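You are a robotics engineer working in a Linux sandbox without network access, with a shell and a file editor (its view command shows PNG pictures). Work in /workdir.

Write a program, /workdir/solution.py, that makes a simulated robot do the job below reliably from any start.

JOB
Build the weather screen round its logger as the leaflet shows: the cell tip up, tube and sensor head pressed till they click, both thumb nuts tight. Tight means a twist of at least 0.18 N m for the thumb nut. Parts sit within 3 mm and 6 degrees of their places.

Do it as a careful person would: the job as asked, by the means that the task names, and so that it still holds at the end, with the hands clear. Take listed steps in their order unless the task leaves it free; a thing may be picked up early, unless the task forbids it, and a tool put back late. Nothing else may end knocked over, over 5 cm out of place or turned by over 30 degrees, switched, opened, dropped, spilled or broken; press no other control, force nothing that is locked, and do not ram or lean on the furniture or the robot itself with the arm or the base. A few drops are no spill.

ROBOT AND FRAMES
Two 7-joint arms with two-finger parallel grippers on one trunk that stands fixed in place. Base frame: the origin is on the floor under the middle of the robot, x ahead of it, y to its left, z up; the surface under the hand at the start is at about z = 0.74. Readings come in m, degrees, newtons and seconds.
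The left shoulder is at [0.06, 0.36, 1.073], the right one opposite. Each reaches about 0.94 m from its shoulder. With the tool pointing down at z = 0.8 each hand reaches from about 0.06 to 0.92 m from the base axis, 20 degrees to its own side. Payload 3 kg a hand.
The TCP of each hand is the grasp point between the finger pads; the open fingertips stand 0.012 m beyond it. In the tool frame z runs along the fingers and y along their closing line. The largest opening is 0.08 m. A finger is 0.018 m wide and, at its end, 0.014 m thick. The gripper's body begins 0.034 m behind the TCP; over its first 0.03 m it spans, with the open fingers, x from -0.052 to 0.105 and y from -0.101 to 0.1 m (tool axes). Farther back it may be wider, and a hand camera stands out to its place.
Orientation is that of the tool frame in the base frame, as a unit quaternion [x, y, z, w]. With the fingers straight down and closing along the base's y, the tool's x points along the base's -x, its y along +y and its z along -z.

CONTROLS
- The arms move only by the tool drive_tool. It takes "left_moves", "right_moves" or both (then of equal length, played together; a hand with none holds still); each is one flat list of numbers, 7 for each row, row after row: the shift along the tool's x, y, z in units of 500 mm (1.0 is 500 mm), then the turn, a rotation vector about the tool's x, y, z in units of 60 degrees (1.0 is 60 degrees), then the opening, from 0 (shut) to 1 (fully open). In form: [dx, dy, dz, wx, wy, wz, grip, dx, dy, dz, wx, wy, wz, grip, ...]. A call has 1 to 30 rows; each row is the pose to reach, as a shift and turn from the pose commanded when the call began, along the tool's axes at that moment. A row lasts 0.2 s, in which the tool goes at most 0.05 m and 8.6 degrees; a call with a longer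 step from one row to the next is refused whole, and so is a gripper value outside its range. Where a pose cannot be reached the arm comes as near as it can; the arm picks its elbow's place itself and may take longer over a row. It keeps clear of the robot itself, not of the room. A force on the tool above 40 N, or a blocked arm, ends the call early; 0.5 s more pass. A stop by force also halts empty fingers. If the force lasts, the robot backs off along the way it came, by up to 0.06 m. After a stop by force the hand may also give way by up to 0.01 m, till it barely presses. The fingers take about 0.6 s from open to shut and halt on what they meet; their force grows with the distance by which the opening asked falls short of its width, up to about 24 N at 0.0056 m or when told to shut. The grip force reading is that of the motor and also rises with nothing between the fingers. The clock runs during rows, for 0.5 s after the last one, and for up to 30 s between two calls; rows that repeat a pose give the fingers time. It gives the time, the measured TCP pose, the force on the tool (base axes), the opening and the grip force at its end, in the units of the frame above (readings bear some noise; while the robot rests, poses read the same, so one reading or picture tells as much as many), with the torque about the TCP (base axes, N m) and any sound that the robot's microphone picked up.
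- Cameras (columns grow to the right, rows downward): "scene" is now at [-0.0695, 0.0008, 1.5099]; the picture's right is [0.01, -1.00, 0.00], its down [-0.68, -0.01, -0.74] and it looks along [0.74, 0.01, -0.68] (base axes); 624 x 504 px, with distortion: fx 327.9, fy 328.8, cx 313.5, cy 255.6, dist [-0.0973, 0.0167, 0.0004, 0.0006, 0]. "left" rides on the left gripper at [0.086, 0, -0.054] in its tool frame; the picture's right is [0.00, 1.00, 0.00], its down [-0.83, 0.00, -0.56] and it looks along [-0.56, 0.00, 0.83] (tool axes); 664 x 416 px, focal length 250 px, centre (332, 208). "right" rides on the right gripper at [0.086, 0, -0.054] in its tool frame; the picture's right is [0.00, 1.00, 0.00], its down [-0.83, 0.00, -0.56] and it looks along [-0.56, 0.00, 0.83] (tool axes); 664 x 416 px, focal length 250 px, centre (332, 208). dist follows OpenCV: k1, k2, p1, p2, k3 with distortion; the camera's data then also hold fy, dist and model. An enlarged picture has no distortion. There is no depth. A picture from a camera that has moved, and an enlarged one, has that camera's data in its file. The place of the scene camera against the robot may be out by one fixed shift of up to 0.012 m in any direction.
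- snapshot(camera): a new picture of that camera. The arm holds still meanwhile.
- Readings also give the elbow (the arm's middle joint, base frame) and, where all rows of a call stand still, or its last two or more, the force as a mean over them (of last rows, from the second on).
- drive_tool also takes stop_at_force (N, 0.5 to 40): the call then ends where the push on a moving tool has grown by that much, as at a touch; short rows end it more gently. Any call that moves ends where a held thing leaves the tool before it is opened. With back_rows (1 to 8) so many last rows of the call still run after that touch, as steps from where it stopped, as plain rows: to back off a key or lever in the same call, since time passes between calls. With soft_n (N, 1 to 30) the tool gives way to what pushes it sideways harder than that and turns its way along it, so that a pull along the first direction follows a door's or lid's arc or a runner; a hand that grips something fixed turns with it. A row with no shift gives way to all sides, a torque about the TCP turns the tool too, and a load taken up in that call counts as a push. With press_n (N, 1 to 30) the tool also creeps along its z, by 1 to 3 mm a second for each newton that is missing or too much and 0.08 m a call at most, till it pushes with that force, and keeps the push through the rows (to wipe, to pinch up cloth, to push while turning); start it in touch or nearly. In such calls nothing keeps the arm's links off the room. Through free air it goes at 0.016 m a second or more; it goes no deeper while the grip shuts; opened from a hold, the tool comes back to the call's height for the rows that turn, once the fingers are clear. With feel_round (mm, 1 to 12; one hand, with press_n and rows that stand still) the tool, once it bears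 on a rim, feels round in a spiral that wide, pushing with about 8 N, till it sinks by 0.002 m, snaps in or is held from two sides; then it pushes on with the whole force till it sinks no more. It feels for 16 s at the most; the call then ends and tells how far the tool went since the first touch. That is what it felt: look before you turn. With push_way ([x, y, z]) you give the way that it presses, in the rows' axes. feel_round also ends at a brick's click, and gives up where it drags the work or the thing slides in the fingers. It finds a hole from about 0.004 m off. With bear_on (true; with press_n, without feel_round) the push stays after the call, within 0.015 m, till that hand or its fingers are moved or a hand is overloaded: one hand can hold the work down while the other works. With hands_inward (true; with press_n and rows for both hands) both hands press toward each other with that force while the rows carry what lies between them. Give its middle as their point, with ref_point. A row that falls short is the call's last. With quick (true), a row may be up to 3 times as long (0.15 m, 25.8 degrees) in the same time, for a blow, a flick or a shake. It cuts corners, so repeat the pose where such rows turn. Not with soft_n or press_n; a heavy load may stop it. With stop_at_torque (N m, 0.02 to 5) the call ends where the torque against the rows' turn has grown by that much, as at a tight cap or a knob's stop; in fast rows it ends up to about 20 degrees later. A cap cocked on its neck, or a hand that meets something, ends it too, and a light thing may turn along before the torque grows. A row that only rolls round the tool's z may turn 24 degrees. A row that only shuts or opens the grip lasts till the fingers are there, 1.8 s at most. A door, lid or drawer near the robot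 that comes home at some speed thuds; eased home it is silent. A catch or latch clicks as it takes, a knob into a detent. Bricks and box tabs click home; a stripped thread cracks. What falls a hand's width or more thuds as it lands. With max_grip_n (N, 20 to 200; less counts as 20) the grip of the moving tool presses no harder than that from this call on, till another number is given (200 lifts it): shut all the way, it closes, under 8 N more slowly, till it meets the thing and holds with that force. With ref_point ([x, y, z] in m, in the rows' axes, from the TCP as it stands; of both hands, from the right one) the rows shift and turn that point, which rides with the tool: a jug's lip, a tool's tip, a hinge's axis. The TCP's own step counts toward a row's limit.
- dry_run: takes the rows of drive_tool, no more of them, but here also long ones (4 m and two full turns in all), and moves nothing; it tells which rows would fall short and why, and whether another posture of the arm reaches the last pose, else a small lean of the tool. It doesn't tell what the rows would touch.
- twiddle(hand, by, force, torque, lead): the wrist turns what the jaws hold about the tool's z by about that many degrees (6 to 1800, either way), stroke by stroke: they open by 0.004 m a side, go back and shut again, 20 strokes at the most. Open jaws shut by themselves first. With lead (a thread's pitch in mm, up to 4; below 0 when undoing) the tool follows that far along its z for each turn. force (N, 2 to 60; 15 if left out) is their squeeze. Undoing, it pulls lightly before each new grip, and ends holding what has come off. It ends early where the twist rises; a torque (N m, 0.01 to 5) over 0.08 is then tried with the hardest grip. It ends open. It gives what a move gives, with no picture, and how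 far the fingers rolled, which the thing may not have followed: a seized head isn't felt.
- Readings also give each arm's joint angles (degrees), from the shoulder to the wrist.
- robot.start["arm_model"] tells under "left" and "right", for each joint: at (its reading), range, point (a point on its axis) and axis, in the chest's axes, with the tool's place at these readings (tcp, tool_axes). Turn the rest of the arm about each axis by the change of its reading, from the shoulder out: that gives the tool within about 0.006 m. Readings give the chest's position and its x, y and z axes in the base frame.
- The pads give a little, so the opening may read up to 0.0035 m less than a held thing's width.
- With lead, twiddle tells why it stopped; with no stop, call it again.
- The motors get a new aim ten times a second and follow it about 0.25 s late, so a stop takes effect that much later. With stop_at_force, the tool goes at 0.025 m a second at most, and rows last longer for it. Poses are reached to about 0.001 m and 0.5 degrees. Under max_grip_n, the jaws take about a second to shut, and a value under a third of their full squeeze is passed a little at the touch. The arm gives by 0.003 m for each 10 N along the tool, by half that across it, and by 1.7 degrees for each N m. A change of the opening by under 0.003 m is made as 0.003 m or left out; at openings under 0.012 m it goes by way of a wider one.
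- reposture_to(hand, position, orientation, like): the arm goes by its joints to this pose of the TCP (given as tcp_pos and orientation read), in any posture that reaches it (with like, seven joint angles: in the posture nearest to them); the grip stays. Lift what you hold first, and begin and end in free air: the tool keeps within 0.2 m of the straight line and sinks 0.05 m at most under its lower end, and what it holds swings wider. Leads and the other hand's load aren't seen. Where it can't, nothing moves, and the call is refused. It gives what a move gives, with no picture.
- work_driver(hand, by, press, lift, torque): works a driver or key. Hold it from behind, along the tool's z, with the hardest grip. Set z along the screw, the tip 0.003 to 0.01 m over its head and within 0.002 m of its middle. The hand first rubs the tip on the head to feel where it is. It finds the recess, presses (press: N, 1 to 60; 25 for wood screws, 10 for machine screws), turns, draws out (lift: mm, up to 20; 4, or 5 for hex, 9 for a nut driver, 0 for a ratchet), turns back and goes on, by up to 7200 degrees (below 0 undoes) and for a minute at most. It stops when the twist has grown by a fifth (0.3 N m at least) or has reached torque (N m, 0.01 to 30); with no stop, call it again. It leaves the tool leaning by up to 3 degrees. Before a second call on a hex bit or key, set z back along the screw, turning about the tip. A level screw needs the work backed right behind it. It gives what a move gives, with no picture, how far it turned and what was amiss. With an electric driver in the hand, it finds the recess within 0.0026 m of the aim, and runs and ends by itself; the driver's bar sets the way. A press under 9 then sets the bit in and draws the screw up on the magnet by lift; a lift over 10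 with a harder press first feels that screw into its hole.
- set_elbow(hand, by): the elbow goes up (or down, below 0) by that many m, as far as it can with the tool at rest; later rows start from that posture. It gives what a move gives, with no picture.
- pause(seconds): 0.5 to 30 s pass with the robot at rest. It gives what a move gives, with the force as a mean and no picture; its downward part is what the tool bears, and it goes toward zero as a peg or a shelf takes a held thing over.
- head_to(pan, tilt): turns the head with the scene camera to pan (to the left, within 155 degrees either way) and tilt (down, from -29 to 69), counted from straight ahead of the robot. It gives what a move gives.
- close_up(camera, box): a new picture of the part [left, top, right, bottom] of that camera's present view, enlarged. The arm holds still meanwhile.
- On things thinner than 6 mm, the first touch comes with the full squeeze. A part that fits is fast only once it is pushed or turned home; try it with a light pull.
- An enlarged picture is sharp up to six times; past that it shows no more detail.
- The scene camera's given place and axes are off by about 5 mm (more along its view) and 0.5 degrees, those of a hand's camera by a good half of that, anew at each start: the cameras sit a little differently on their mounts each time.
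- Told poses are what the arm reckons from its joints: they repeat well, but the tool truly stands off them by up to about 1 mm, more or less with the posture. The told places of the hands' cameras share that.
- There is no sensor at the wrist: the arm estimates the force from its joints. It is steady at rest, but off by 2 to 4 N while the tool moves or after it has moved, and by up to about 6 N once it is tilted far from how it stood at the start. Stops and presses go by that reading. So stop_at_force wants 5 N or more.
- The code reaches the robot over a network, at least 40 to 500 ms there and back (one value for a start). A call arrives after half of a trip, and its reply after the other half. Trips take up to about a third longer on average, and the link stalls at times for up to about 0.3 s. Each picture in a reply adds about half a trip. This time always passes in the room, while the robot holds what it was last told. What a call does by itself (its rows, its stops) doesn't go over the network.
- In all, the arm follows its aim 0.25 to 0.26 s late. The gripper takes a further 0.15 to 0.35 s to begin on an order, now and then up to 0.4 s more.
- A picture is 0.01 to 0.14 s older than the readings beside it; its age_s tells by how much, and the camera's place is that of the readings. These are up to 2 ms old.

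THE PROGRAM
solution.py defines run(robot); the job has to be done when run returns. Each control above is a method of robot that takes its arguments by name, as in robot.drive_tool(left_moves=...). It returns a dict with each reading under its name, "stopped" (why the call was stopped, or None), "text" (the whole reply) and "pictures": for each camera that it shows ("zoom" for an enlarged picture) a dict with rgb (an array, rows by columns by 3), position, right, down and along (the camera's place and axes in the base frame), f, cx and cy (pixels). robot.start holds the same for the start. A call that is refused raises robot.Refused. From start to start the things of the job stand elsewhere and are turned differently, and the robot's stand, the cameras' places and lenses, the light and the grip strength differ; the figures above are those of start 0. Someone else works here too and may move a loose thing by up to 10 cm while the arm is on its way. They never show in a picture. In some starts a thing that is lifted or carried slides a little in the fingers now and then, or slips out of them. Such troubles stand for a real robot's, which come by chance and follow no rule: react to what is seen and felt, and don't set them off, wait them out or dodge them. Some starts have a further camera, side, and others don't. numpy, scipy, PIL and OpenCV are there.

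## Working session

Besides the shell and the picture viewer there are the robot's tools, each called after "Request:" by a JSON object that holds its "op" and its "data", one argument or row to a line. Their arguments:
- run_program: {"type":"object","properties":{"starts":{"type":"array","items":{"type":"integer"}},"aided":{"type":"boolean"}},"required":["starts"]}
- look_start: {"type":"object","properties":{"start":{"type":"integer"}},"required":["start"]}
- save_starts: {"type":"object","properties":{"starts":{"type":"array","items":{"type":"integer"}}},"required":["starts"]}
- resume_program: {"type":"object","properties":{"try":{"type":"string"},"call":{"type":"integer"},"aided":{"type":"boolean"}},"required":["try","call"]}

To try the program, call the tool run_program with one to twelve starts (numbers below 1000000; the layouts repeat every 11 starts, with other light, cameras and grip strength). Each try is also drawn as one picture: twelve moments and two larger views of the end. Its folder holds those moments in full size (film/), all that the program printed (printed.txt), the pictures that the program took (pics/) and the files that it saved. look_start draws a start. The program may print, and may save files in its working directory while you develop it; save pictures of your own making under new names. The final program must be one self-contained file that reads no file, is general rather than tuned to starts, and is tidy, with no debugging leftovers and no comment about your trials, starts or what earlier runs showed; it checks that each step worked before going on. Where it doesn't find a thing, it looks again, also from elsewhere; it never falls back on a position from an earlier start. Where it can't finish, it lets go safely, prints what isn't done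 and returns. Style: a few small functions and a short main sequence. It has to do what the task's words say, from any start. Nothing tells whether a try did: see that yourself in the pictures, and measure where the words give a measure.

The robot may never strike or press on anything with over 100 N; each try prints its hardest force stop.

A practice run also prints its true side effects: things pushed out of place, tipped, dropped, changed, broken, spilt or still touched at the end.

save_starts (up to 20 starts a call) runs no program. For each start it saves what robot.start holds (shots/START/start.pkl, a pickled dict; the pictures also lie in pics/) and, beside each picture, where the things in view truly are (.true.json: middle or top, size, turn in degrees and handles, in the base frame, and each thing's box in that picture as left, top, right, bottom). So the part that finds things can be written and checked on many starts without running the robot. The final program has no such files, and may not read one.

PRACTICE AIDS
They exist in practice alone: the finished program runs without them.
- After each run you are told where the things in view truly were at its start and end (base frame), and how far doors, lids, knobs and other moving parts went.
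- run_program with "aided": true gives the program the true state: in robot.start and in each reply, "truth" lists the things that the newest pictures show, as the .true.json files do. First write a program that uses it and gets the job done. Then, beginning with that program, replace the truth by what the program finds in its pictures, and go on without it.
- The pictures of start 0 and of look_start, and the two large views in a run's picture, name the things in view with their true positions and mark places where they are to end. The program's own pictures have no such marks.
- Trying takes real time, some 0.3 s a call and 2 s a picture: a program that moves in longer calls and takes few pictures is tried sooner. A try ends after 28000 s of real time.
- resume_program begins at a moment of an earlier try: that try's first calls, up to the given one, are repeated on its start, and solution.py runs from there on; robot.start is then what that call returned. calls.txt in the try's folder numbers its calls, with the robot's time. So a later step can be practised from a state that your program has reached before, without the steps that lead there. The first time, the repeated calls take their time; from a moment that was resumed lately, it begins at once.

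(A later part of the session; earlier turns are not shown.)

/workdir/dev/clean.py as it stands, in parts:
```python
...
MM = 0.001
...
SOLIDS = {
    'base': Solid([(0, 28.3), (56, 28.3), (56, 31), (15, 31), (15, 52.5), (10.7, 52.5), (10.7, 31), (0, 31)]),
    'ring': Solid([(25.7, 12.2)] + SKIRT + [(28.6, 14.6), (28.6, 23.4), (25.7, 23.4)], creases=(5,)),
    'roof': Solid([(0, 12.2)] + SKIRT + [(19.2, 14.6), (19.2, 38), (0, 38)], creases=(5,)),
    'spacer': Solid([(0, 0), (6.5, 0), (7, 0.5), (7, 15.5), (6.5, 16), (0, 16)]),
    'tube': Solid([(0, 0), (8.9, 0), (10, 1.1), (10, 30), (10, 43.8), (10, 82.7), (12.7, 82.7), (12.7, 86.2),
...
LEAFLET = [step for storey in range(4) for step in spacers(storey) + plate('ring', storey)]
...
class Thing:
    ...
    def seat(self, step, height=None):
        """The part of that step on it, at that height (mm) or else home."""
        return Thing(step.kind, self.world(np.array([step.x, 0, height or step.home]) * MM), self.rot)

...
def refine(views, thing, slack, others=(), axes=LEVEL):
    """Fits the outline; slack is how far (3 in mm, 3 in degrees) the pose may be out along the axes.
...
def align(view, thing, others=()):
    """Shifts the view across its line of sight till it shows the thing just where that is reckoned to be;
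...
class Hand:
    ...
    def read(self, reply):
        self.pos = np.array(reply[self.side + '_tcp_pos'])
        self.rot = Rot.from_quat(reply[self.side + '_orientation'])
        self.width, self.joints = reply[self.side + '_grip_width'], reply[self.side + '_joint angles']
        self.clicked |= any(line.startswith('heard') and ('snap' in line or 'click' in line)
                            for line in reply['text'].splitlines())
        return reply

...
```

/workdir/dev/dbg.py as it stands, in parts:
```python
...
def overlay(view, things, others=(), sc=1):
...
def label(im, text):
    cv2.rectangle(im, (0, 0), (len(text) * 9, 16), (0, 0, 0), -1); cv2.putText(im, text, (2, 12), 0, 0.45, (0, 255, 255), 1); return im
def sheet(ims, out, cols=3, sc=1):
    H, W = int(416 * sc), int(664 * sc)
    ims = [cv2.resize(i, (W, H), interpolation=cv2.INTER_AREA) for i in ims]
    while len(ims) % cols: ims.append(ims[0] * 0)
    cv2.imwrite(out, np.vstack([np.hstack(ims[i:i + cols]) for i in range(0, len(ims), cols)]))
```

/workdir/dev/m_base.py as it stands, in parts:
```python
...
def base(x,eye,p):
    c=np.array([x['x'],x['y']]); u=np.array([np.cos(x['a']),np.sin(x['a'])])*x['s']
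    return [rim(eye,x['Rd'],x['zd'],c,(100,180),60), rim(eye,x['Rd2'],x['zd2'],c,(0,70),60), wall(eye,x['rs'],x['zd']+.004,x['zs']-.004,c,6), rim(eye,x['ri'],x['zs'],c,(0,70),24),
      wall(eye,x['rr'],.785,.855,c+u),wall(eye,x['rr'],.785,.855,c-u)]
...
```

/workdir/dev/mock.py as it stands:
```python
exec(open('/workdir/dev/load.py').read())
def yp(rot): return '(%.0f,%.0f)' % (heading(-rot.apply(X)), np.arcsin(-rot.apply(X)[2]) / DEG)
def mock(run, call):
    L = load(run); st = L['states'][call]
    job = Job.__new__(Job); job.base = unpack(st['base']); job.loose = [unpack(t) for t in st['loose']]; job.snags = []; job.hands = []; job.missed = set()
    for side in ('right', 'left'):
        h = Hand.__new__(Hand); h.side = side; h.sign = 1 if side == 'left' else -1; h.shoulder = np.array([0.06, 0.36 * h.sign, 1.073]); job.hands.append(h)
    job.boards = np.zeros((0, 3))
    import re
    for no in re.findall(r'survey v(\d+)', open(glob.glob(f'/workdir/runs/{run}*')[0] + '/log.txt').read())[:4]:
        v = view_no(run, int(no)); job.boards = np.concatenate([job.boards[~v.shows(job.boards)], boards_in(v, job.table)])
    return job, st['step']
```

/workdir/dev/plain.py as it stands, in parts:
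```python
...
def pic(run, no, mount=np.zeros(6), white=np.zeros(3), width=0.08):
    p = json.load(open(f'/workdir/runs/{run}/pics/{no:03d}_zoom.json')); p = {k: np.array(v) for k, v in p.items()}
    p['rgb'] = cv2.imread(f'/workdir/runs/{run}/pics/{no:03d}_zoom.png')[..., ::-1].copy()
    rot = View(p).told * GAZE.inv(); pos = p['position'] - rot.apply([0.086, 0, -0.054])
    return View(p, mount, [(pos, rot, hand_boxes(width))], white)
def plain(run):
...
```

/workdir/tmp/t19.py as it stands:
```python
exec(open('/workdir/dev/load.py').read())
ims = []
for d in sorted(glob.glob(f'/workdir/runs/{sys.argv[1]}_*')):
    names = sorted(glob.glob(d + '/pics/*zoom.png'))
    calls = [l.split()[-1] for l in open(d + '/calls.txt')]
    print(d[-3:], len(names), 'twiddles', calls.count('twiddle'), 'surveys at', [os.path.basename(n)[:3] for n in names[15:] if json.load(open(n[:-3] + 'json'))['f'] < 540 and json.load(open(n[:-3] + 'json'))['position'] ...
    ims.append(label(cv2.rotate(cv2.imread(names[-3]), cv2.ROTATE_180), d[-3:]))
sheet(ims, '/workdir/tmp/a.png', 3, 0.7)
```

Request:
{"op": "run_program", "data": {
  "starts": [152,153,154,155,156,157,158,159,160,161,162,163]
}}

```text
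start 152: the program ran to its end; ended at 2285 s after 780 calls; force stops 0; side effects: none; picture: runs/057_start152/film.png
truly, at the start (base frame, m): screen base middle [0.754, -0.026, 0.808], turned -102.0 degrees; louvre ring middle [0.671, 0.172, 0.752], turned -92.0 degrees; louvre ring middle [0.656, 0.35, 0.752], turned -105.0 degrees; louvre ring middle [0.839, 0.171, 0.752], turned -69.0 degrees; louvre ring middle [0.85, 0.378, 0.752], turned -101.0 degrees; screen roof middle [0.913, -0.172, 0.759], turned -89.0 degrees; spacer middle [0.646, -0.201, 0.757], turned -100.0 degrees; spacer middle [0.638, -0.25, 0.757], turned -100.0 degrees; spacer middle [0.629, -0.299, 0.757], turned -100.0 degrees; spacer middle [0.621, -0.349, 0.757], turned -100.0 degrees; spacer middle [0.613, -0.398, 0.757], turned -100.0 degrees; spacer middle [0.695, -0.209, 0.757], turned -100.0 degrees; spacer middle [0.687, -0.258, 0.757], turned -100.0 degrees; spacer middle [0.679, -0.308, 0.757], turned -100.0 degrees; spacer middle [0.67, -0.357, 0.757], turned -100.0 degrees; spacer middle [0.662, -0.406, 0.757], turned -100.0 degrees
truly, at the end (base frame, m): screen base middle [0.754, -0.026, 0.808], turned -102.0 degrees; louvre ring middle [0.754, -0.026, 0.787], turned -102.0 degrees; louvre ring middle [0.754, -0.026, 0.824], turned -102.0 degrees; louvre ring middle [0.754, -0.025, 0.805], turned -102.0 degrees; louvre ring middle [0.754, -0.026, 0.842], turned -102.0 degrees; screen roof middle [0.754, -0.025, 0.868], turned -102.0 degrees; spacer middle [0.745, -0.068, 0.779], turned -110.0 degrees; spacer middle [0.762, 0.016, 0.779], turned -120.0 degrees; thumb nut middle [0.762, 0.016, 0.882], turned -132.0 degrees; thumb nut middle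 [0.745, -0.068, 0.882], turned -124.0 degrees; spacer board middle [0.654, -0.303, 0.747], turned -100.0 degrees; logger board middle [0.832, -0.425, 0.753], turned -77.0 degrees
The weather screen is built.

start 153: the program ran to its end; ended at 1078 s after 483 calls; force stops 0; side effects: none; picture: runs/057_start153/film.png
truly, at the start (base frame, m): screen base middle [0.742, -0.019, 0.808], turned -92.0 degrees; louvre ring middle [0.647, 0.152, 0.752], turned -85.0 degrees; louvre ring middle [0.668, 0.37, 0.752], turned -120.0 degrees; louvre ring middle [0.828, 0.156, 0.752], turned -74.0 degrees; louvre ring middle [0.855, 0.376, 0.752], turned -91.0 degrees; screen roof middle [0.88, -0.247, 0.759], turned -100.0 degrees; spacer middle [0.658, -0.186, 0.757], turned -98.0 degrees; spacer middle [0.651, -0.235, 0.757], turned -98.0 degrees; spacer middle [0.644, -0.285, 0.757], turned -98.0 degrees; spacer middle [0.637, -0.334, 0.757], turned -98.0 degrees; spacer middle [0.63, -0.384, 0.757], turned -98.0 degrees; spacer middle [0.707, -0.193, 0.757], turned -98.0 degrees; spacer middle [0.7, -0.242, 0.757], turned -98.0 degrees; spacer middle [0.693, -0.292, 0.757], turned -98.0 degrees; spacer middle [0.686, -0.341, 0.757], turned -98.0 degrees; spacer middle [0.679, -0.391, 0.757], turned -98.0 degrees
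truly, at the end (base frame, m): screen base middle [0.741, -0.018, 0.808], turned -91.0 degrees; louvre ring middle [0.742, -0.017, 0.787], turned -91.0 degrees; louvre ring middle [0.742, -0.018, 0.824], turned -91.0 degrees; louvre ring middle [0.742, -0.019, 0.805], turned -91.0 degrees; louvre ring middle [0.742, -0.018, 0.842], turned -91.0 degrees; screen roof middle [0.742, -0.017, 0.868], turned -92.0 degrees; spacer middle [0.74, -0.061, 0.779], turned -95.0 degrees; spacer middle [0.741, -0.061, 0.797], turned -98.0 degrees; spacer middle [0.743, 0.025, 0.779], turned -97.0 degrees; spacer middle [0.742, 0.025, 0.797], turned -98.0 degrees; spacer middle [0.743, 0.025, 0.816], turned -99.0 degrees; logger tube middle [0.741, -0.018, 0.818], turned -91.0 degrees; thumb nut middle [0.742, 0.025, 0.882], turned -154.0 degrees; thumb nut middle [0.741, -0.061, 0.882], turned -133.0 degrees; spacer board middle [0.668, -0.288, 0.747], turned -98.0 degrees; logger board middle [0.844, -0.398, 0.753], turned -90.0 degrees
The weather screen is built.

start 154: the program ran to its end; ended at 1198 s after 531 calls; force stops 0; side effects: none; picture: runs/057_start154/film.png
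truly, at the start (base frame, m): screen base middle [0.764, -0.023, 0.808], turned -74.0 degrees; louvre ring middle [0.648, 0.175, 0.752], turned -85.0 degrees; louvre ring middle [0.671, 0.38, 0.752], turned -109.0 degrees; louvre ring middle [0.82, 0.162, 0.752], turned -72.0 degrees; louvre ring middle [0.86, 0.353, 0.752], turned -105.0 degrees; screen roof middle [0.806, -0.226, 0.759], turned -79.0 degrees; spacer middle [0.603, -0.176, 0.757], turned -87.0 degrees; spacer middle [0.606, -0.226, 0.757], turned -87.0 degrees; spacer middle [0.609, -0.276, 0.757], turned -87.0 degrees; spacer middle [0.612, -0.326, 0.757], turned -87.0 degrees; spacer middle [0.615, -0.376, 0.757], turned -87.0 degrees; spacer middle [0.653, -0.173, 0.757], turned -87.0 degrees; spacer middle [0.656, -0.223, 0.757], turned -87.0 degrees; spacer middle [0.659, -0.273, 0.757], turned -87.0 degrees; spacer middle [0.662, -0.323, 0.757], turned -87.0 degrees; spacer middle [0.665, -0.373, 0.757], turned -87.0 degrees
truly, at the end (base frame, m): screen base middle [0.764, -0.023, 0.808], turned -75.0 degrees; louvre ring middle [0.764, -0.023, 0.805], turned -75.0 degrees; louvre ring middle [0.764, -0.023, 0.842], turned -74.0 degrees; louvre ring middle [0.764, -0.023, 0.787], turned -74.0 degrees; louvre ring middle [0.765, -0.023, 0.824], turned -75.0 degrees; screen roof middle [0.764, -0.022, 0.868], turned -74.0 degrees; spacer middle [0.775, -0.065, 0.779], turned -72.0 degrees; spacer middle [0.775, -0.065, 0.797], turned -72.0 degrees; spacer middle [0.775, -0.064, 0.816], turned -72.0 degrees; spacer middle [0.775, -0.064, 0.834], turned -72.0 degrees; spacer middle [0.775, -0.064, 0.853], turned -79.0 degrees; spacer middle [0.753, 0.018, 0.779], turned -72.0 degrees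; spacer middle [0.753, 0.018, 0.797], turned -73.0 degrees; spacer middle [0.753, 0.019, 0.816], turned -72.0 degrees; spacer middle [0.753, 0.018, 0.834], turned -77.0 degrees; spacer middle [0.753, 0.018, 0.853], turned -72.0 degrees
The weather screen is built.

start 155: the program ran to its end; ended at 1107 s after 488 calls; force stops 0; side effects: none; picture: runs/057_start155/film.png
truly, at the start (base frame, m): screen base middle [0.779, -0.007, 0.808], turned -94.0 degrees; louvre ring middle [0.675, 0.17, 0.752], turned -82.0 degrees; louvre ring middle [0.659, 0.363, 0.752], turned -94.0 degrees; louvre ring middle [0.866, 0.173, 0.752], turned -73.0 degrees; louvre ring middle [0.826, 0.351, 0.752], turned -78.0 degrees; screen roof middle [0.807, -0.199, 0.759], turned -79.0 degrees; spacer middle [0.633, -0.134, 0.757], turned -94.0 degrees; spacer middle [0.63, -0.184, 0.757], turned -94.0 degrees; spacer middle [0.626, -0.234, 0.757], turned -94.0 degrees; spacer middle [0.622, -0.284, 0.757], turned -94.0 degrees; spacer middle [0.618, -0.334, 0.757], turned -94.0 degrees; spacer middle [0.683, -0.138, 0.757], turned -94.0 degrees; spacer middle [0.679, -0.188, 0.757], turned -94.0 degrees; spacer middle [0.676, -0.238, 0.757], turned -94.0 degrees; spacer middle [0.672, -0.288, 0.757], turned -94.0 degrees; spacer middle [0.668, -0.337, 0.757], turned -94.0 degrees
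truly, at the end (base frame, m): screen base middle [0.778, -0.007, 0.808], turned -94.0 degrees; louvre ring middle [0.778, -0.007, 0.805], turned -94.0 degrees; louvre ring middle [0.778, -0.008, 0.842], turned -95.0 degrees; louvre ring middle [0.778, -0.007, 0.787], turned -94.0 degrees; louvre ring middle [0.779, -0.006, 0.824], turned -94.0 degrees; screen roof middle [0.779, -0.006, 0.868], turned -94.0 degrees; spacer middle [0.775, -0.05, 0.779], turned -97.0 degrees; spacer middle [0.775, -0.05, 0.797], turned -93.0 degrees; spacer middle [0.774, -0.05, 0.816], turned -98.0 degrees; spacer middle [0.781, 0.036, 0.779], turned -92.0 degrees; spacer middle [0.781, 0.036, 0.797], turned -94.0 degrees; spacer middle [0.781, 0.036, 0.816], turned -97.0 degrees; spacer middle [0.781, 0.035, 0.834], turned -97.0 degrees; logger cell middle [0.778, -0.007, 0.863], turned -117.0 degrees; thumb nut middle [0.781, 0.036, 0.882], turned -174.0 degrees; thumb nut middle [0.775, -0.05, 0.882], turned -154.0 degrees
The weather screen is built.

start 156: the program ran to its end; ended at 1193 s after 489 calls; force stops 0; side effects: none; picture: runs/057_start156/film.png
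truly, at the start (base frame, m): screen base middle [0.745, -0.024, 0.808], turned -98.0 degrees; louvre ring middle [0.665, 0.161, 0.752], turned -89.0 degrees; louvre ring middle [0.677, 0.346, 0.752], turned -97.0 degrees; louvre ring middle [0.896, 0.171, 0.752], turned -69.0 degrees; louvre ring middle [0.854, 0.384, 0.752], turned -101.0 degrees; screen roof middle [0.85, -0.205, 0.759], turned -106.0 degrees; spacer middle [0.603, -0.189, 0.757], turned -89.0 degrees; spacer middle [0.604, -0.239, 0.757], turned -89.0 degrees; spacer middle [0.605, -0.289, 0.757], turned -89.0 degrees; spacer middle [0.606, -0.339, 0.757], turned -89.0 degrees; spacer middle [0.607, -0.389, 0.757], turned -89.0 degrees; spacer middle [0.653, -0.188, 0.757], turned -89.0 degrees; spacer middle [0.654, -0.238, 0.757], turned -89.0 degrees; spacer middle [0.655, -0.288, 0.757], turned -89.0 degrees; spacer middle [0.656, -0.338, 0.757], turned -89.0 degrees; spacer middle [0.657, -0.388, 0.757], turned -89.0 degrees
truly, at the end (base frame, m): screen base middle [0.745, -0.023, 0.808], turned -99.0 degrees; louvre ring middle [0.746, -0.023, 0.787], turned -99.0 degrees; louvre ring middle [0.746, -0.024, 0.824], turned -99.0 degrees; louvre ring middle [0.746, -0.023, 0.805], turned -98.0 degrees; louvre ring middle [0.745, -0.023, 0.842], turned -99.0 degrees; screen roof middle [0.746, -0.022, 0.868], turned -99.0 degrees; spacer middle [0.739, -0.065, 0.779], turned -98.0 degrees; spacer middle [0.751, 0.019, 0.779], turned -99.0 degrees; spacer middle [0.751, 0.019, 0.797], turned -98.0 degrees; logger cell middle [0.746, -0.023, 0.863], turned -92.0 degrees; logger tube middle [0.745, -0.023, 0.818], turned -93.0 degrees; thumb nut middle [0.752, 0.019, 0.882], turned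 -134.0 degrees; thumb nut middle [0.739, -0.066, 0.882], turned -138.0 degrees; spacer board middle [0.63, -0.289, 0.747], turned -89.0 degrees; logger board middle [0.837, -0.379, 0.753], turned -83.0 degrees
The weather screen is built.

start 157: the program ran to its end; ended at 806 s after 286 calls; force stops 0; side effects: none; picture: runs/057_start157/film.png
truly, at the start (base frame, m): screen base middle [0.77, -0.018, 0.808], turned -96.0 degrees; louvre ring middle [0.649, 0.16, 0.752], turned -82.0 degrees; louvre ring middle [0.669, 0.331, 0.752], turned -102.0 degrees; louvre ring middle [0.839, 0.166, 0.752], turned -78.0 degrees; louvre ring middle [0.856, 0.366, 0.752], turned -94.0 degrees; screen roof middle [0.848, -0.204, 0.759], turned -90.0 degrees; spacer middle [0.643, -0.163, 0.757], turned -100.0 degrees; spacer middle [0.634, -0.213, 0.757], turned -100.0 degrees; spacer middle [0.625, -0.262, 0.757], turned -100.0 degrees; spacer middle [0.616, -0.311, 0.757], turned -100.0 degrees; spacer middle [0.607, -0.36, 0.757], turned -100.0 degrees; spacer middle [0.693, -0.172, 0.757], turned -100.0 degrees; spacer middle [0.683, -0.222, 0.757], turned -100.0 degrees; spacer middle [0.674, -0.271, 0.757], turned -100.0 degrees; spacer middle [0.665, -0.32, 0.757], turned -100.0 degrees; spacer middle [0.656, -0.369, 0.757], turned -100.0 degrees
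truly, at the end (base frame, m): screen base middle [0.77, -0.018, 0.808], turned -96.0 degrees; louvre ring middle [0.77, -0.018, 0.798], turned -97.0 degrees; louvre ring middle [0.77, -0.019, 0.81], turned -97.0 degrees; louvre ring middle [0.77, -0.019, 0.787], turned -96.0 degrees; louvre ring middle [0.769, -0.018, 0.821], turned -96.0 degrees; screen roof middle [0.848, -0.204, 0.759], turned -90.0 degrees; spacer middle [0.765, -0.061, 0.779], turned -104.0 degrees; spacer middle [0.634, -0.213, 0.757], turned -100.0 degrees; spacer middle [0.625, -0.262, 0.757], turned -100.0 degrees; spacer middle [0.616, -0.311, 0.757], turned -100.0 degrees; spacer middle [0.607, -0.36, 0.757], turned -100.0 degrees; spacer middle [0.775, 0.025, 0.779], turned -99.0 degrees; spacer middle [0.683, -0.222, 0.757], turned -100.0 degrees; spacer middle [0.674, -0.271, 0.757], turned -100.0 degrees; spacer middle [0.665, -0.32, 0.757], turned -100.0 degrees; spacer middle [0.656, -0.369, 0.757], turned -100.0 degrees
Stopped: no ring was found within reach. Not done: fit ring, fit spacer, fit spacer, fit ring, fit spacer, fit spacer, fit ring, fit spacer, fit spacer, fit ring, fit tube, fit cell, fit head, fit spacer, fit spacer, fit roof, fit nut, fit nut, tighten nut, tighten nut

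start 158: the program ran to its end; ended at 1120 s after 487 calls; force stops 0; side effects: none; picture: runs/057_start158/film.png
truly, at the start (base frame, m): screen base middle [0.744, -0.012, 0.808], turned -79.0 degrees; louvre ring middle [0.647, 0.179, 0.752], turned -88.0 degrees; louvre ring middle [0.668, 0.364, 0.752], turned -122.0 degrees; louvre ring middle [0.835, 0.158, 0.752], turned -89.0 degrees; louvre ring middle [0.877, 0.33, 0.752], turned -103.0 degrees; screen roof middle [0.846, -0.205, 0.759], turned -105.0 degrees; spacer middle [0.625, -0.188, 0.757], turned -85.0 degrees; spacer middle [0.629, -0.238, 0.757], turned -85.0 degrees; spacer middle [0.634, -0.288, 0.757], turned -85.0 degrees; spacer middle [0.639, -0.337, 0.757], turned -85.0 degrees; spacer middle [0.643, -0.387, 0.757], turned -85.0 degrees; spacer middle [0.675, -0.183, 0.757], turned -85.0 degrees; spacer middle [0.679, -0.233, 0.757], turned -85.0 degrees; spacer middle [0.684, -0.283, 0.757], turned -85.0 degrees; spacer middle [0.688, -0.333, 0.757], turned -85.0 degrees; spacer middle [0.693, -0.383, 0.757], turned -85.0 degrees
truly, at the end (base frame, m): screen base middle [0.744, -0.012, 0.808], turned -79.0 degrees; louvre ring middle [0.744, -0.012, 0.805], turned -78.0 degrees; louvre ring middle [0.744, -0.012, 0.842], turned -79.0 degrees; louvre ring middle [0.744, -0.012, 0.787], turned -78.0 degrees; louvre ring middle [0.744, -0.012, 0.824], turned -79.0 degrees; screen roof middle [0.744, -0.011, 0.868], turned -79.0 degrees; spacer middle [0.752, -0.054, 0.779], turned -76.0 degrees; spacer middle [0.752, -0.054, 0.797], turned -76.0 degrees; spacer middle [0.752, -0.054, 0.816], turned -81.0 degrees; spacer middle [0.751, -0.054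, 0.834], turned -76.0 degrees; spacer middle [0.752, -0.054, 0.853], turned -76.0 degrees; spacer middle [0.736, 0.03, 0.779], turned -79.0 degrees; spacer middle [0.736, 0.03, 0.797], turned -75.0 degrees; spacer middle [0.736, 0.03, 0.816], turned -76.0 degrees; spacer middle [0.736, 0.031, 0.834], turned -76.0 degrees; spacer middle [0.735, 0.03, 0.853], turned -75.0 degrees
The weather screen is built.

start 159: the program ran to its end; ended at 1070 s after 488 calls; force stops 0; side effects: none; picture: runs/057_start159/film.png
truly, at the start (base frame, m): screen base middle [0.746, -0.009, 0.808], turned -89.0 degrees; louvre ring middle [0.658, 0.167, 0.752], turned -76.0 degrees; louvre ring middle [0.673, 0.339, 0.752], turned -93.0 degrees; louvre ring middle [0.84, 0.164, 0.752], turned -75.0 degrees; louvre ring middle [0.869, 0.375, 0.752], turned -79.0 degrees; screen roof middle [0.791, -0.255, 0.759], turned -90.0 degrees; spacer middle [0.617, -0.209, 0.757], turned -91.0 degrees; spacer middle [0.616, -0.259, 0.757], turned -91.0 degrees; spacer middle [0.615, -0.309, 0.757], turned -91.0 degrees; spacer middle [0.614, -0.359, 0.757], turned -91.0 degrees; spacer middle [0.613, -0.409, 0.757], turned -91.0 degrees; spacer middle [0.667, -0.21, 0.757], turned -91.0 degrees; spacer middle [0.666, -0.26, 0.757], turned -91.0 degrees; spacer middle [0.665, -0.31, 0.757], turned -91.0 degrees; spacer middle [0.664, -0.36, 0.757], turned -91.0 degrees; spacer middle [0.663, -0.41, 0.757], turned -91.0 degrees
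truly, at the end (base frame, m): screen base middle [0.746, -0.008, 0.808], turned -89.0 degrees; louvre ring middle [0.746, -0.009, 0.787], turned -89.0 degrees; louvre ring middle [0.746, -0.009, 0.824], turned -90.0 degrees; louvre ring middle [0.746, -0.009, 0.805], turned -90.0 degrees; louvre ring middle [0.746, -0.009, 0.842], turned -89.0 degrees; screen roof middle [0.746, -0.008, 0.868], turned -90.0 degrees; spacer middle [0.746, -0.052, 0.779], turned -90.0 degrees; spacer middle [0.746, -0.051, 0.797], turned -91.0 degrees; spacer middle [0.746, -0.052, 0.816], turned -90.0 degrees; spacer middle [0.746, 0.035, 0.779], turned -96.0 degrees; spacer middle [0.746, 0.034, 0.797], turned -88.0 degrees; spacer middle [0.746, 0.035, 0.816], turned -90.0 degrees; spacer middle [0.746, 0.035, 0.834], turned -90.0 degrees; logger cell middle [0.746, -0.009, 0.863], turned -87.0 degrees; logger tube middle [0.746, -0.008, 0.818], turned -88.0 degrees; sensor head middle [0.746, -0.008, 0.869], turned -87.0 degrees
The weather screen is built.

start 160: the program ran to its end; ended at 1268 s after 587 calls; force stops 0; side effects: none; picture: runs/057_start160/film.png
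truly, at the start (base frame, m): screen base middle [0.788, -0.019, 0.808], turned -79.0 degrees; louvre ring middle [0.667, 0.161, 0.752], turned -80.0 degrees; louvre ring middle [0.666, 0.337, 0.752], turned -98.0 degrees; louvre ring middle [0.845, 0.17, 0.752], turned -70.0 degrees; louvre ring middle [0.826, 0.366, 0.752], turned -83.0 degrees; screen roof middle [0.809, -0.203, 0.759], turned -77.0 degrees; spacer middle [0.607, -0.129, 0.757], turned -88.0 degrees; spacer middle [0.609, -0.179, 0.757], turned -88.0 degrees; spacer middle [0.611, -0.229, 0.757], turned -88.0 degrees; spacer middle [0.613, -0.279, 0.757], turned -88.0 degrees; spacer middle [0.615, -0.329, 0.757], turned -88.0 degrees; spacer middle [0.657, -0.127, 0.757], turned -88.0 degrees; spacer middle [0.659, -0.177, 0.757], turned -88.0 degrees; spacer middle [0.661, -0.227, 0.757], turned -88.0 degrees; spacer middle [0.663, -0.277, 0.757], turned -88.0 degrees; spacer middle [0.665, -0.327, 0.757], turned -88.0 degrees
truly, at the end (base frame, m): screen base middle [0.789, -0.018, 0.808], turned -79.0 degrees; louvre ring middle [0.788, -0.019, 0.805], turned -78.0 degrees; louvre ring middle [0.789, -0.018, 0.824], turned -79.0 degrees; louvre ring middle [0.789, -0.019, 0.787], turned -79.0 degrees; louvre ring middle [0.789, -0.018, 0.842], turned -79.0 degrees; screen roof middle [0.788, -0.018, 0.868], turned -79.0 degrees; spacer middle [0.78, 0.023, 0.797], turned -78.0 degrees; spacer middle [0.797, -0.06, 0.797], turned 57.0 degrees; spacer middle [0.797, -0.061, 0.816], turned -74.0 degrees; spacer middle [0.78, 0.023, 0.779], turned -82.0 degrees; spacer middle [0.797, -0.061, 0.779], turned -77.0 degrees; spacer middle [0.78, 0.024, 0.816], turned -78.0 degrees; spacer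 middle [0.78, 0.023, 0.834], turned -78.0 degrees; logger cell middle [0.788, -0.019, 0.863], turned -52.0 degrees; logger tube middle [0.789, -0.018, 0.818], turned -52.0 degrees; sensor head middle [0.789, -0.018, 0.869], turned -68.0 degrees
The weather screen is built.

start 161: the program ran to its end; ended at 1157 s after 487 calls; force stops 0; side effects: none; picture: runs/057_start161/film.png
truly, at the start (base frame, m): screen base middle [0.746, -0.01, 0.808], turned -84.0 degrees; louvre ring middle [0.675, 0.17, 0.752], turned -82.0 degrees; louvre ring middle [0.688, 0.368, 0.752], turned -90.0 degrees; louvre ring middle [0.845, 0.17, 0.752], turned -70.0 degrees; louvre ring middle [0.851, 0.389, 0.752], turned -76.0 degrees; screen roof middle [0.859, -0.219, 0.759], turned -81.0 degrees; spacer middle [0.656, -0.15, 0.757], turned -97.0 degrees; spacer middle [0.651, -0.199, 0.757], turned -97.0 degrees; spacer middle [0.645, -0.249, 0.757], turned -97.0 degrees; spacer middle [0.639, -0.299, 0.757], turned -97.0 degrees; spacer middle [0.633, -0.348, 0.757], turned -97.0 degrees; spacer middle [0.706, -0.155, 0.757], turned -97.0 degrees; spacer middle [0.7, -0.205, 0.757], turned -97.0 degrees; spacer middle [0.695, -0.255, 0.757], turned -97.0 degrees; spacer middle [0.689, -0.304, 0.757], turned -97.0 degrees; spacer middle [0.683, -0.354, 0.757], turned -97.0 degrees
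truly, at the end (base frame, m): screen base middle [0.746, -0.01, 0.808], turned -83.0 degrees; louvre ring middle [0.746, -0.009, 0.787], turned -83.0 degrees; louvre ring middle [0.746, -0.01, 0.824], turned -83.0 degrees; louvre ring middle [0.746, -0.01, 0.805], turned -84.0 degrees; louvre ring middle [0.746, -0.01, 0.842], turned -83.0 degrees; screen roof middle [0.746, -0.009, 0.868], turned -83.0 degrees; spacer middle [0.751, -0.053, 0.779], turned -88.0 degrees; spacer middle [0.75, -0.052, 0.797], turned -89.0 degrees; spacer middle [0.75, -0.053, 0.816], turned -92.0 degrees; spacer middle [0.75, -0.052, 0.834], turned -89.0 degrees; spacer middle [0.741, 0.033, 0.779], turned -97.0 degrees; spacer middle [0.741, 0.034, 0.797], turned -88.0 degrees; spacer middle [0.741, 0.033, 0.816], turned -88.0 degrees; spacer middle [0.741, 0.033, 0.834], turned -87.0 degrees; logger cell middle [0.745, -0.01, 0.863], turned -95.0 degrees; logger tube middle [0.746, -0.01, 0.818], turned -95.0 degrees
The weather screen is built.

start 162: the program ran to its end; ended at 1257 s after 524 calls; force stops 0; side effects: none; picture: runs/057_start162/film.png
truly, at the start (base frame, m): screen base middle [0.743, -0.029, 0.808], turned -89.0 degrees; louvre ring middle [0.645, 0.143, 0.752], turned -78.0 degrees; louvre ring middle [0.689, 0.346, 0.752], turned -91.0 degrees; louvre ring middle [0.84, 0.16, 0.752], turned -90.0 degrees; louvre ring middle [0.912, 0.319, 0.752], turned -80.0 degrees; screen roof middle [0.818, -0.226, 0.759], turned -60.0 degrees; spacer middle [0.627, -0.169, 0.757], turned -91.0 degrees; spacer middle [0.626, -0.219, 0.757], turned -91.0 degrees; spacer middle [0.626, -0.269, 0.757], turned -91.0 degrees; spacer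 middle [0.625, -0.319, 0.757], turned -91.0 degrees; spacer middle [0.625, -0.369, 0.757], turned -91.0 degrees; spacer middle [0.677, -0.17, 0.757], turned -91.0 degrees; spacer middle [0.676, -0.22, 0.757], turned -91.0 degrees; spacer middle [0.676, -0.27, 0.757], turned -91.0 degrees; spacer middle [0.675, -0.32, 0.757], turned -91.0 degrees; spacer middle [0.675, -0.37, 0.757], turned -91.0 degrees
truly, at the end (base frame, m): screen base middle [0.743, -0.029, 0.808], turned -90.0 degrees; louvre ring middle [0.743, -0.028, 0.787], turned -90.0 degrees; louvre ring middle [0.743, -0.029, 0.824], turned -90.0 degrees; louvre ring middle [0.743, -0.028, 0.805], turned -89.0 degrees; louvre ring middle [0.743, -0.028, 0.842], turned -90.0 degrees; screen roof middle [0.743, -0.028, 0.868], turned -89.0 degrees; spacer middle [0.744, -0.072, 0.779], turned -88.0 degrees; spacer middle [0.743, -0.071, 0.797], turned -90.0 degrees; spacer middle [0.743, 0.015, 0.779], turned -90.0 degrees; spacer middle [0.743, 0.015, 0.797], turned -91.0 degrees; spacer middle [0.743, 0.014, 0.816], turned -90.0 degrees; logger cell middle [0.743, -0.029, 0.863], turned -103.0 degrees; thumb nut middle [0.742, 0.014, 0.882], turned -149.0 degrees; thumb nut middle [0.743, -0.072, 0.882], turned -131.0 degrees; spacer board middle [0.651, -0.27, 0.747], turned -91.0 degrees; logger board middle [0.829, -0.409, 0.753], turned -104.0 degrees
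The weather screen is built.

start 163: the program ran to its end; ended at 1239 s after 512 calls; force stops 0; side effects: none; picture: runs/057_start163/film.png
truly, at the start (base frame, m): screen base middle [0.754, -0.026, 0.808], turned -102.0 degrees; louvre ring middle [0.671, 0.173, 0.752], turned -92.0 degrees; louvre ring middle [0.656, 0.35, 0.752], turned -105.0 degrees; louvre ring middle [0.839, 0.171, 0.752], turned -69.0 degrees; louvre ring middle [0.85, 0.378, 0.752], turned -101.0 degrees; screen roof middle [0.913, -0.172, 0.759], turned -89.0 degrees; spacer middle [0.646, -0.2, 0.757], turned -100.0 degrees; spacer middle [0.638, -0.25, 0.757], turned -100.0 degrees; spacer middle [0.63, -0.299, 0.757], turned -100.0 degrees; spacer middle [0.621, -0.348, 0.757], turned -100.0 degrees; spacer middle [0.613, -0.398, 0.757], turned -100.0 degrees; spacer middle [0.695, -0.209, 0.757], turned -100.0 degrees; spacer middle [0.687, -0.258, 0.757], turned -100.0 degrees; spacer middle [0.679, -0.307, 0.757], turned -100.0 degrees; spacer middle [0.671, -0.357, 0.757], turned -100.0 degrees; spacer middle [0.662, -0.406, 0.757], turned -100.0 degrees
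truly, at the end (base frame, m): screen base middle [0.753, -0.025, 0.808], turned -102.0 degrees; louvre ring middle [0.753, -0.025, 0.805], turned -102.0 degrees; louvre ring middle [0.753, -0.024, 0.824], turned -102.0 degrees; louvre ring middle [0.753, -0.025, 0.787], turned -101.0 degrees; louvre ring middle [0.753, -0.025, 0.842], turned -102.0 degrees; screen roof middle [0.753, -0.024, 0.868], turned -103.0 degrees; spacer middle [0.744, -0.067, 0.779], turned -114.0 degrees; spacer middle [0.744, -0.067, 0.797], turned -110.0 degrees; spacer middle [0.744, -0.067, 0.816], turned -102.0 degrees; spacer middle [0.744, -0.067, 0.834], turned -111.0 degrees; spacer middle [0.761, 0.017, 0.779], turned -110.0 degrees; spacer middle [0.761, 0.018, 0.797], turned -111.0 degrees; spacer middle [0.762, 0.017, 0.816], turned -110.0 degrees; spacer middle [0.762, 0.017, 0.834], turned -111.0 degrees; logger cell middle [0.753, -0.025, 0.863], turned -97.0 degrees; logger tube middle [0.753, -0.025, 0.818], turned -89.0 degrees
The weather screen is built.
```

```bash
cd /workdir; python tmp/t19.py 057 | cut -c1-330; cp tmp/a.png tmp/fin057.png; ls runs/057_start157/pics | grep zoom.png | tr '\n' ' ' | sed 's/_zoom.png//g' | cut -c1-260
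```

```text
152 190 twiddles 10 surveys at ['193', '195', '199', '202', '394', '396', '400', '402', '416', '425', '436', '444', '455', '463', '474', '482', '493', '501', '516', '524', '532', '534', '537', '539', '555', '563', '578', '586', '589', '597', '600', '603', '607', '610', '615', '618', '621', '624', '627', '631', '634', '637', '640
153 113 twiddles 10 surveys at []
154 130 twiddles 10 surveys at ['329', '331', '335', '337']
155 113 twiddles 10 surveys at []
156 115 twiddles 10 surveys at []
157 89 twiddles 0 surveys at ['144', '147', '151', '154', '190', '192', '196', '198', '233', '236', '239', '241', '276', '278', '282', '284', '289', '292', '296', '299', '302', '306', '309', '312', '315', '319', '322', '325', '329', '334']
158 113 twiddles 10 surveys at []
159 117 twiddles 10 surveys at []
160 146 twiddles 10 surveys at ['074', '076', '101', '103', '215', '217', '221', '223', '239', '247']
161 115 twiddles 10 surveys at []
162 128 twiddles 10 surveys at ['455', '458', '461', '463']
163 129 twiddles 10 surveys at []
004 006 009 013 018 022 025 028 034 036 040 045 049 053 056 063 074 075 082 088 098 099 106 113 122 123 130 131 141 142 144 147 151 154 156 157 162 171 172 179 180 186 188 190 192 196 198 201 202 206 215 216 222 223 230 231 233 236 239 241 244 245 249 257 258 
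```

```bash
cd /workdir; cat > tmp/t27.py <<'E'
exec(open('/workdir/dev/plain.py').read())
run = '057_start157'
job, survey = plain(run)
print(job.base.pos * 1000, job.base.yaw, [h.mount * 1000 for h in job.hands])
for step in LEAFLET[:2]: job.base.pieces.append((SOLIDS[step.kind], np.array([step.x, 0, step.home]) * MM))
ims = []
for no in 130, 131, 156, 157:
    v = pic(run, no); h = job.hands[int(v.eye[1] > 0) if no > 131 else int(no == 131)]; v = pic(run, no, h.mount, h.white, 0.08 if no != 131 else 0.067)
    part = job.base.seat(LEAFLET[2]); eye = v.eye; ims.append(label(overlay(v, [job.base, part]), f'{no} before'))
    ok = align(v, job.base, [part]); seen, q = refine([v], part, [0.5, 0.5, 4, 1, 1, 1], [job.base])
    print(no, h.side, ok, (v.eye - eye) * 1000, (seen.pos - part.pos) * 1000, q)
    ims.append(label(overlay(v, [job.base, seen]), f'{no} {q:.2f}'))
sheet(ims[1::2], '/workdir/tmp/a.png', 2, 1)
E
python tmp/t27.py
```

```text
[769.8 -18.3 741.1] -96.57421248706996 [array([-1.2, -1.1, -1. , -2.2, -0.2,  3.4]), array([ 1.2, -2.3, -1.5,  2.2, -3.9, -1.2])]
130 right True [-0.2  0.2 -0.2] [-0.4 -0.2  0. ] 0.17682926829268292
131 left True [ 1.  -1.1  1. ] [ 0.3 -0.4  0.6] 0.1619047619047619
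156 right True [-0.3  0.8  0.4] [-0.6 -0.  -0.2] 0.22044728434504793
157 left True [-0.3  0.2 -0.6] [ 0.1  0.6 -0.3] 0.16717325227963525
```

View /workdir/tmp/a.png

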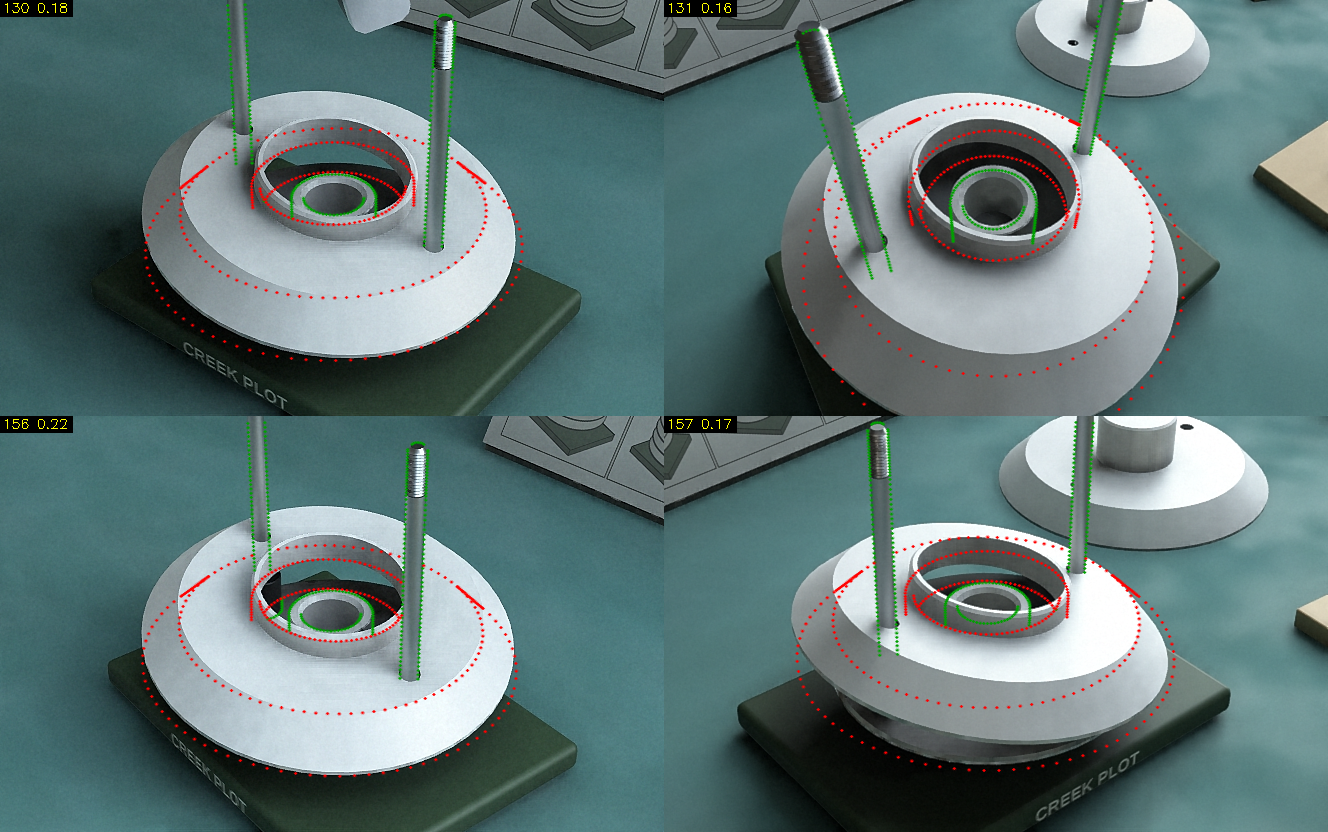

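```bash
cd /workdir; for s in 152 160; do ls runs/057_start$s/pics | grep zoom.png | tr '\n' ' ' | sed 's/_zoom.png//g' | cut -c50-600; echo; done
```

```text
49 052 055 062 073 074 081 086 096 097 104 110 120 121 128 134 143 144 151 156 165 166 172 178 189 190 193 195 199 202 205 206 210 219 220 226 232 240 241 248 252 261 262 268 274 282 284 290 295 304 305 311 316 324 325 331 337 345 346 353 358 367 368 376 379 391 392 394 396 400 402 404 405 409 416 425 428 436 444 448 455 463 467 474 482 486 493 501 505 509 516 524 529 530 532 534 537 539 542 543 547 555 563 567 571 578 586 589 594 597 600 603 607 610 615 618 621 624 627 631 634 637 640 643 648 649 651 653 657 659 661 662 666 674 675 682 685 693 

47 053 056 059 062 067 071 074 076 083 085 089 094 097 101 103 110 119 120 128 133 142 143 151 157 166 167 174 180 188 189 196 201 212 213 215 217 221 223 225 226 231 239 247 252 260 261 268 273 282 283 289 295 303 304 311 315 324 325 331 332 338 344 352 353 359 365 373 374 381 385 393 394 401 406 414 415 417 418 425 431 439 440 449 452 460 461 468 471 479 480 488 492 500 501 507 511 520 521 527 531 539 540 547 551 559 560 562 563 569 572 581 582 584 585 591 595 596 600 603 607 610 616 617 618 622 623 626 630 634 637 643 644 645 
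```

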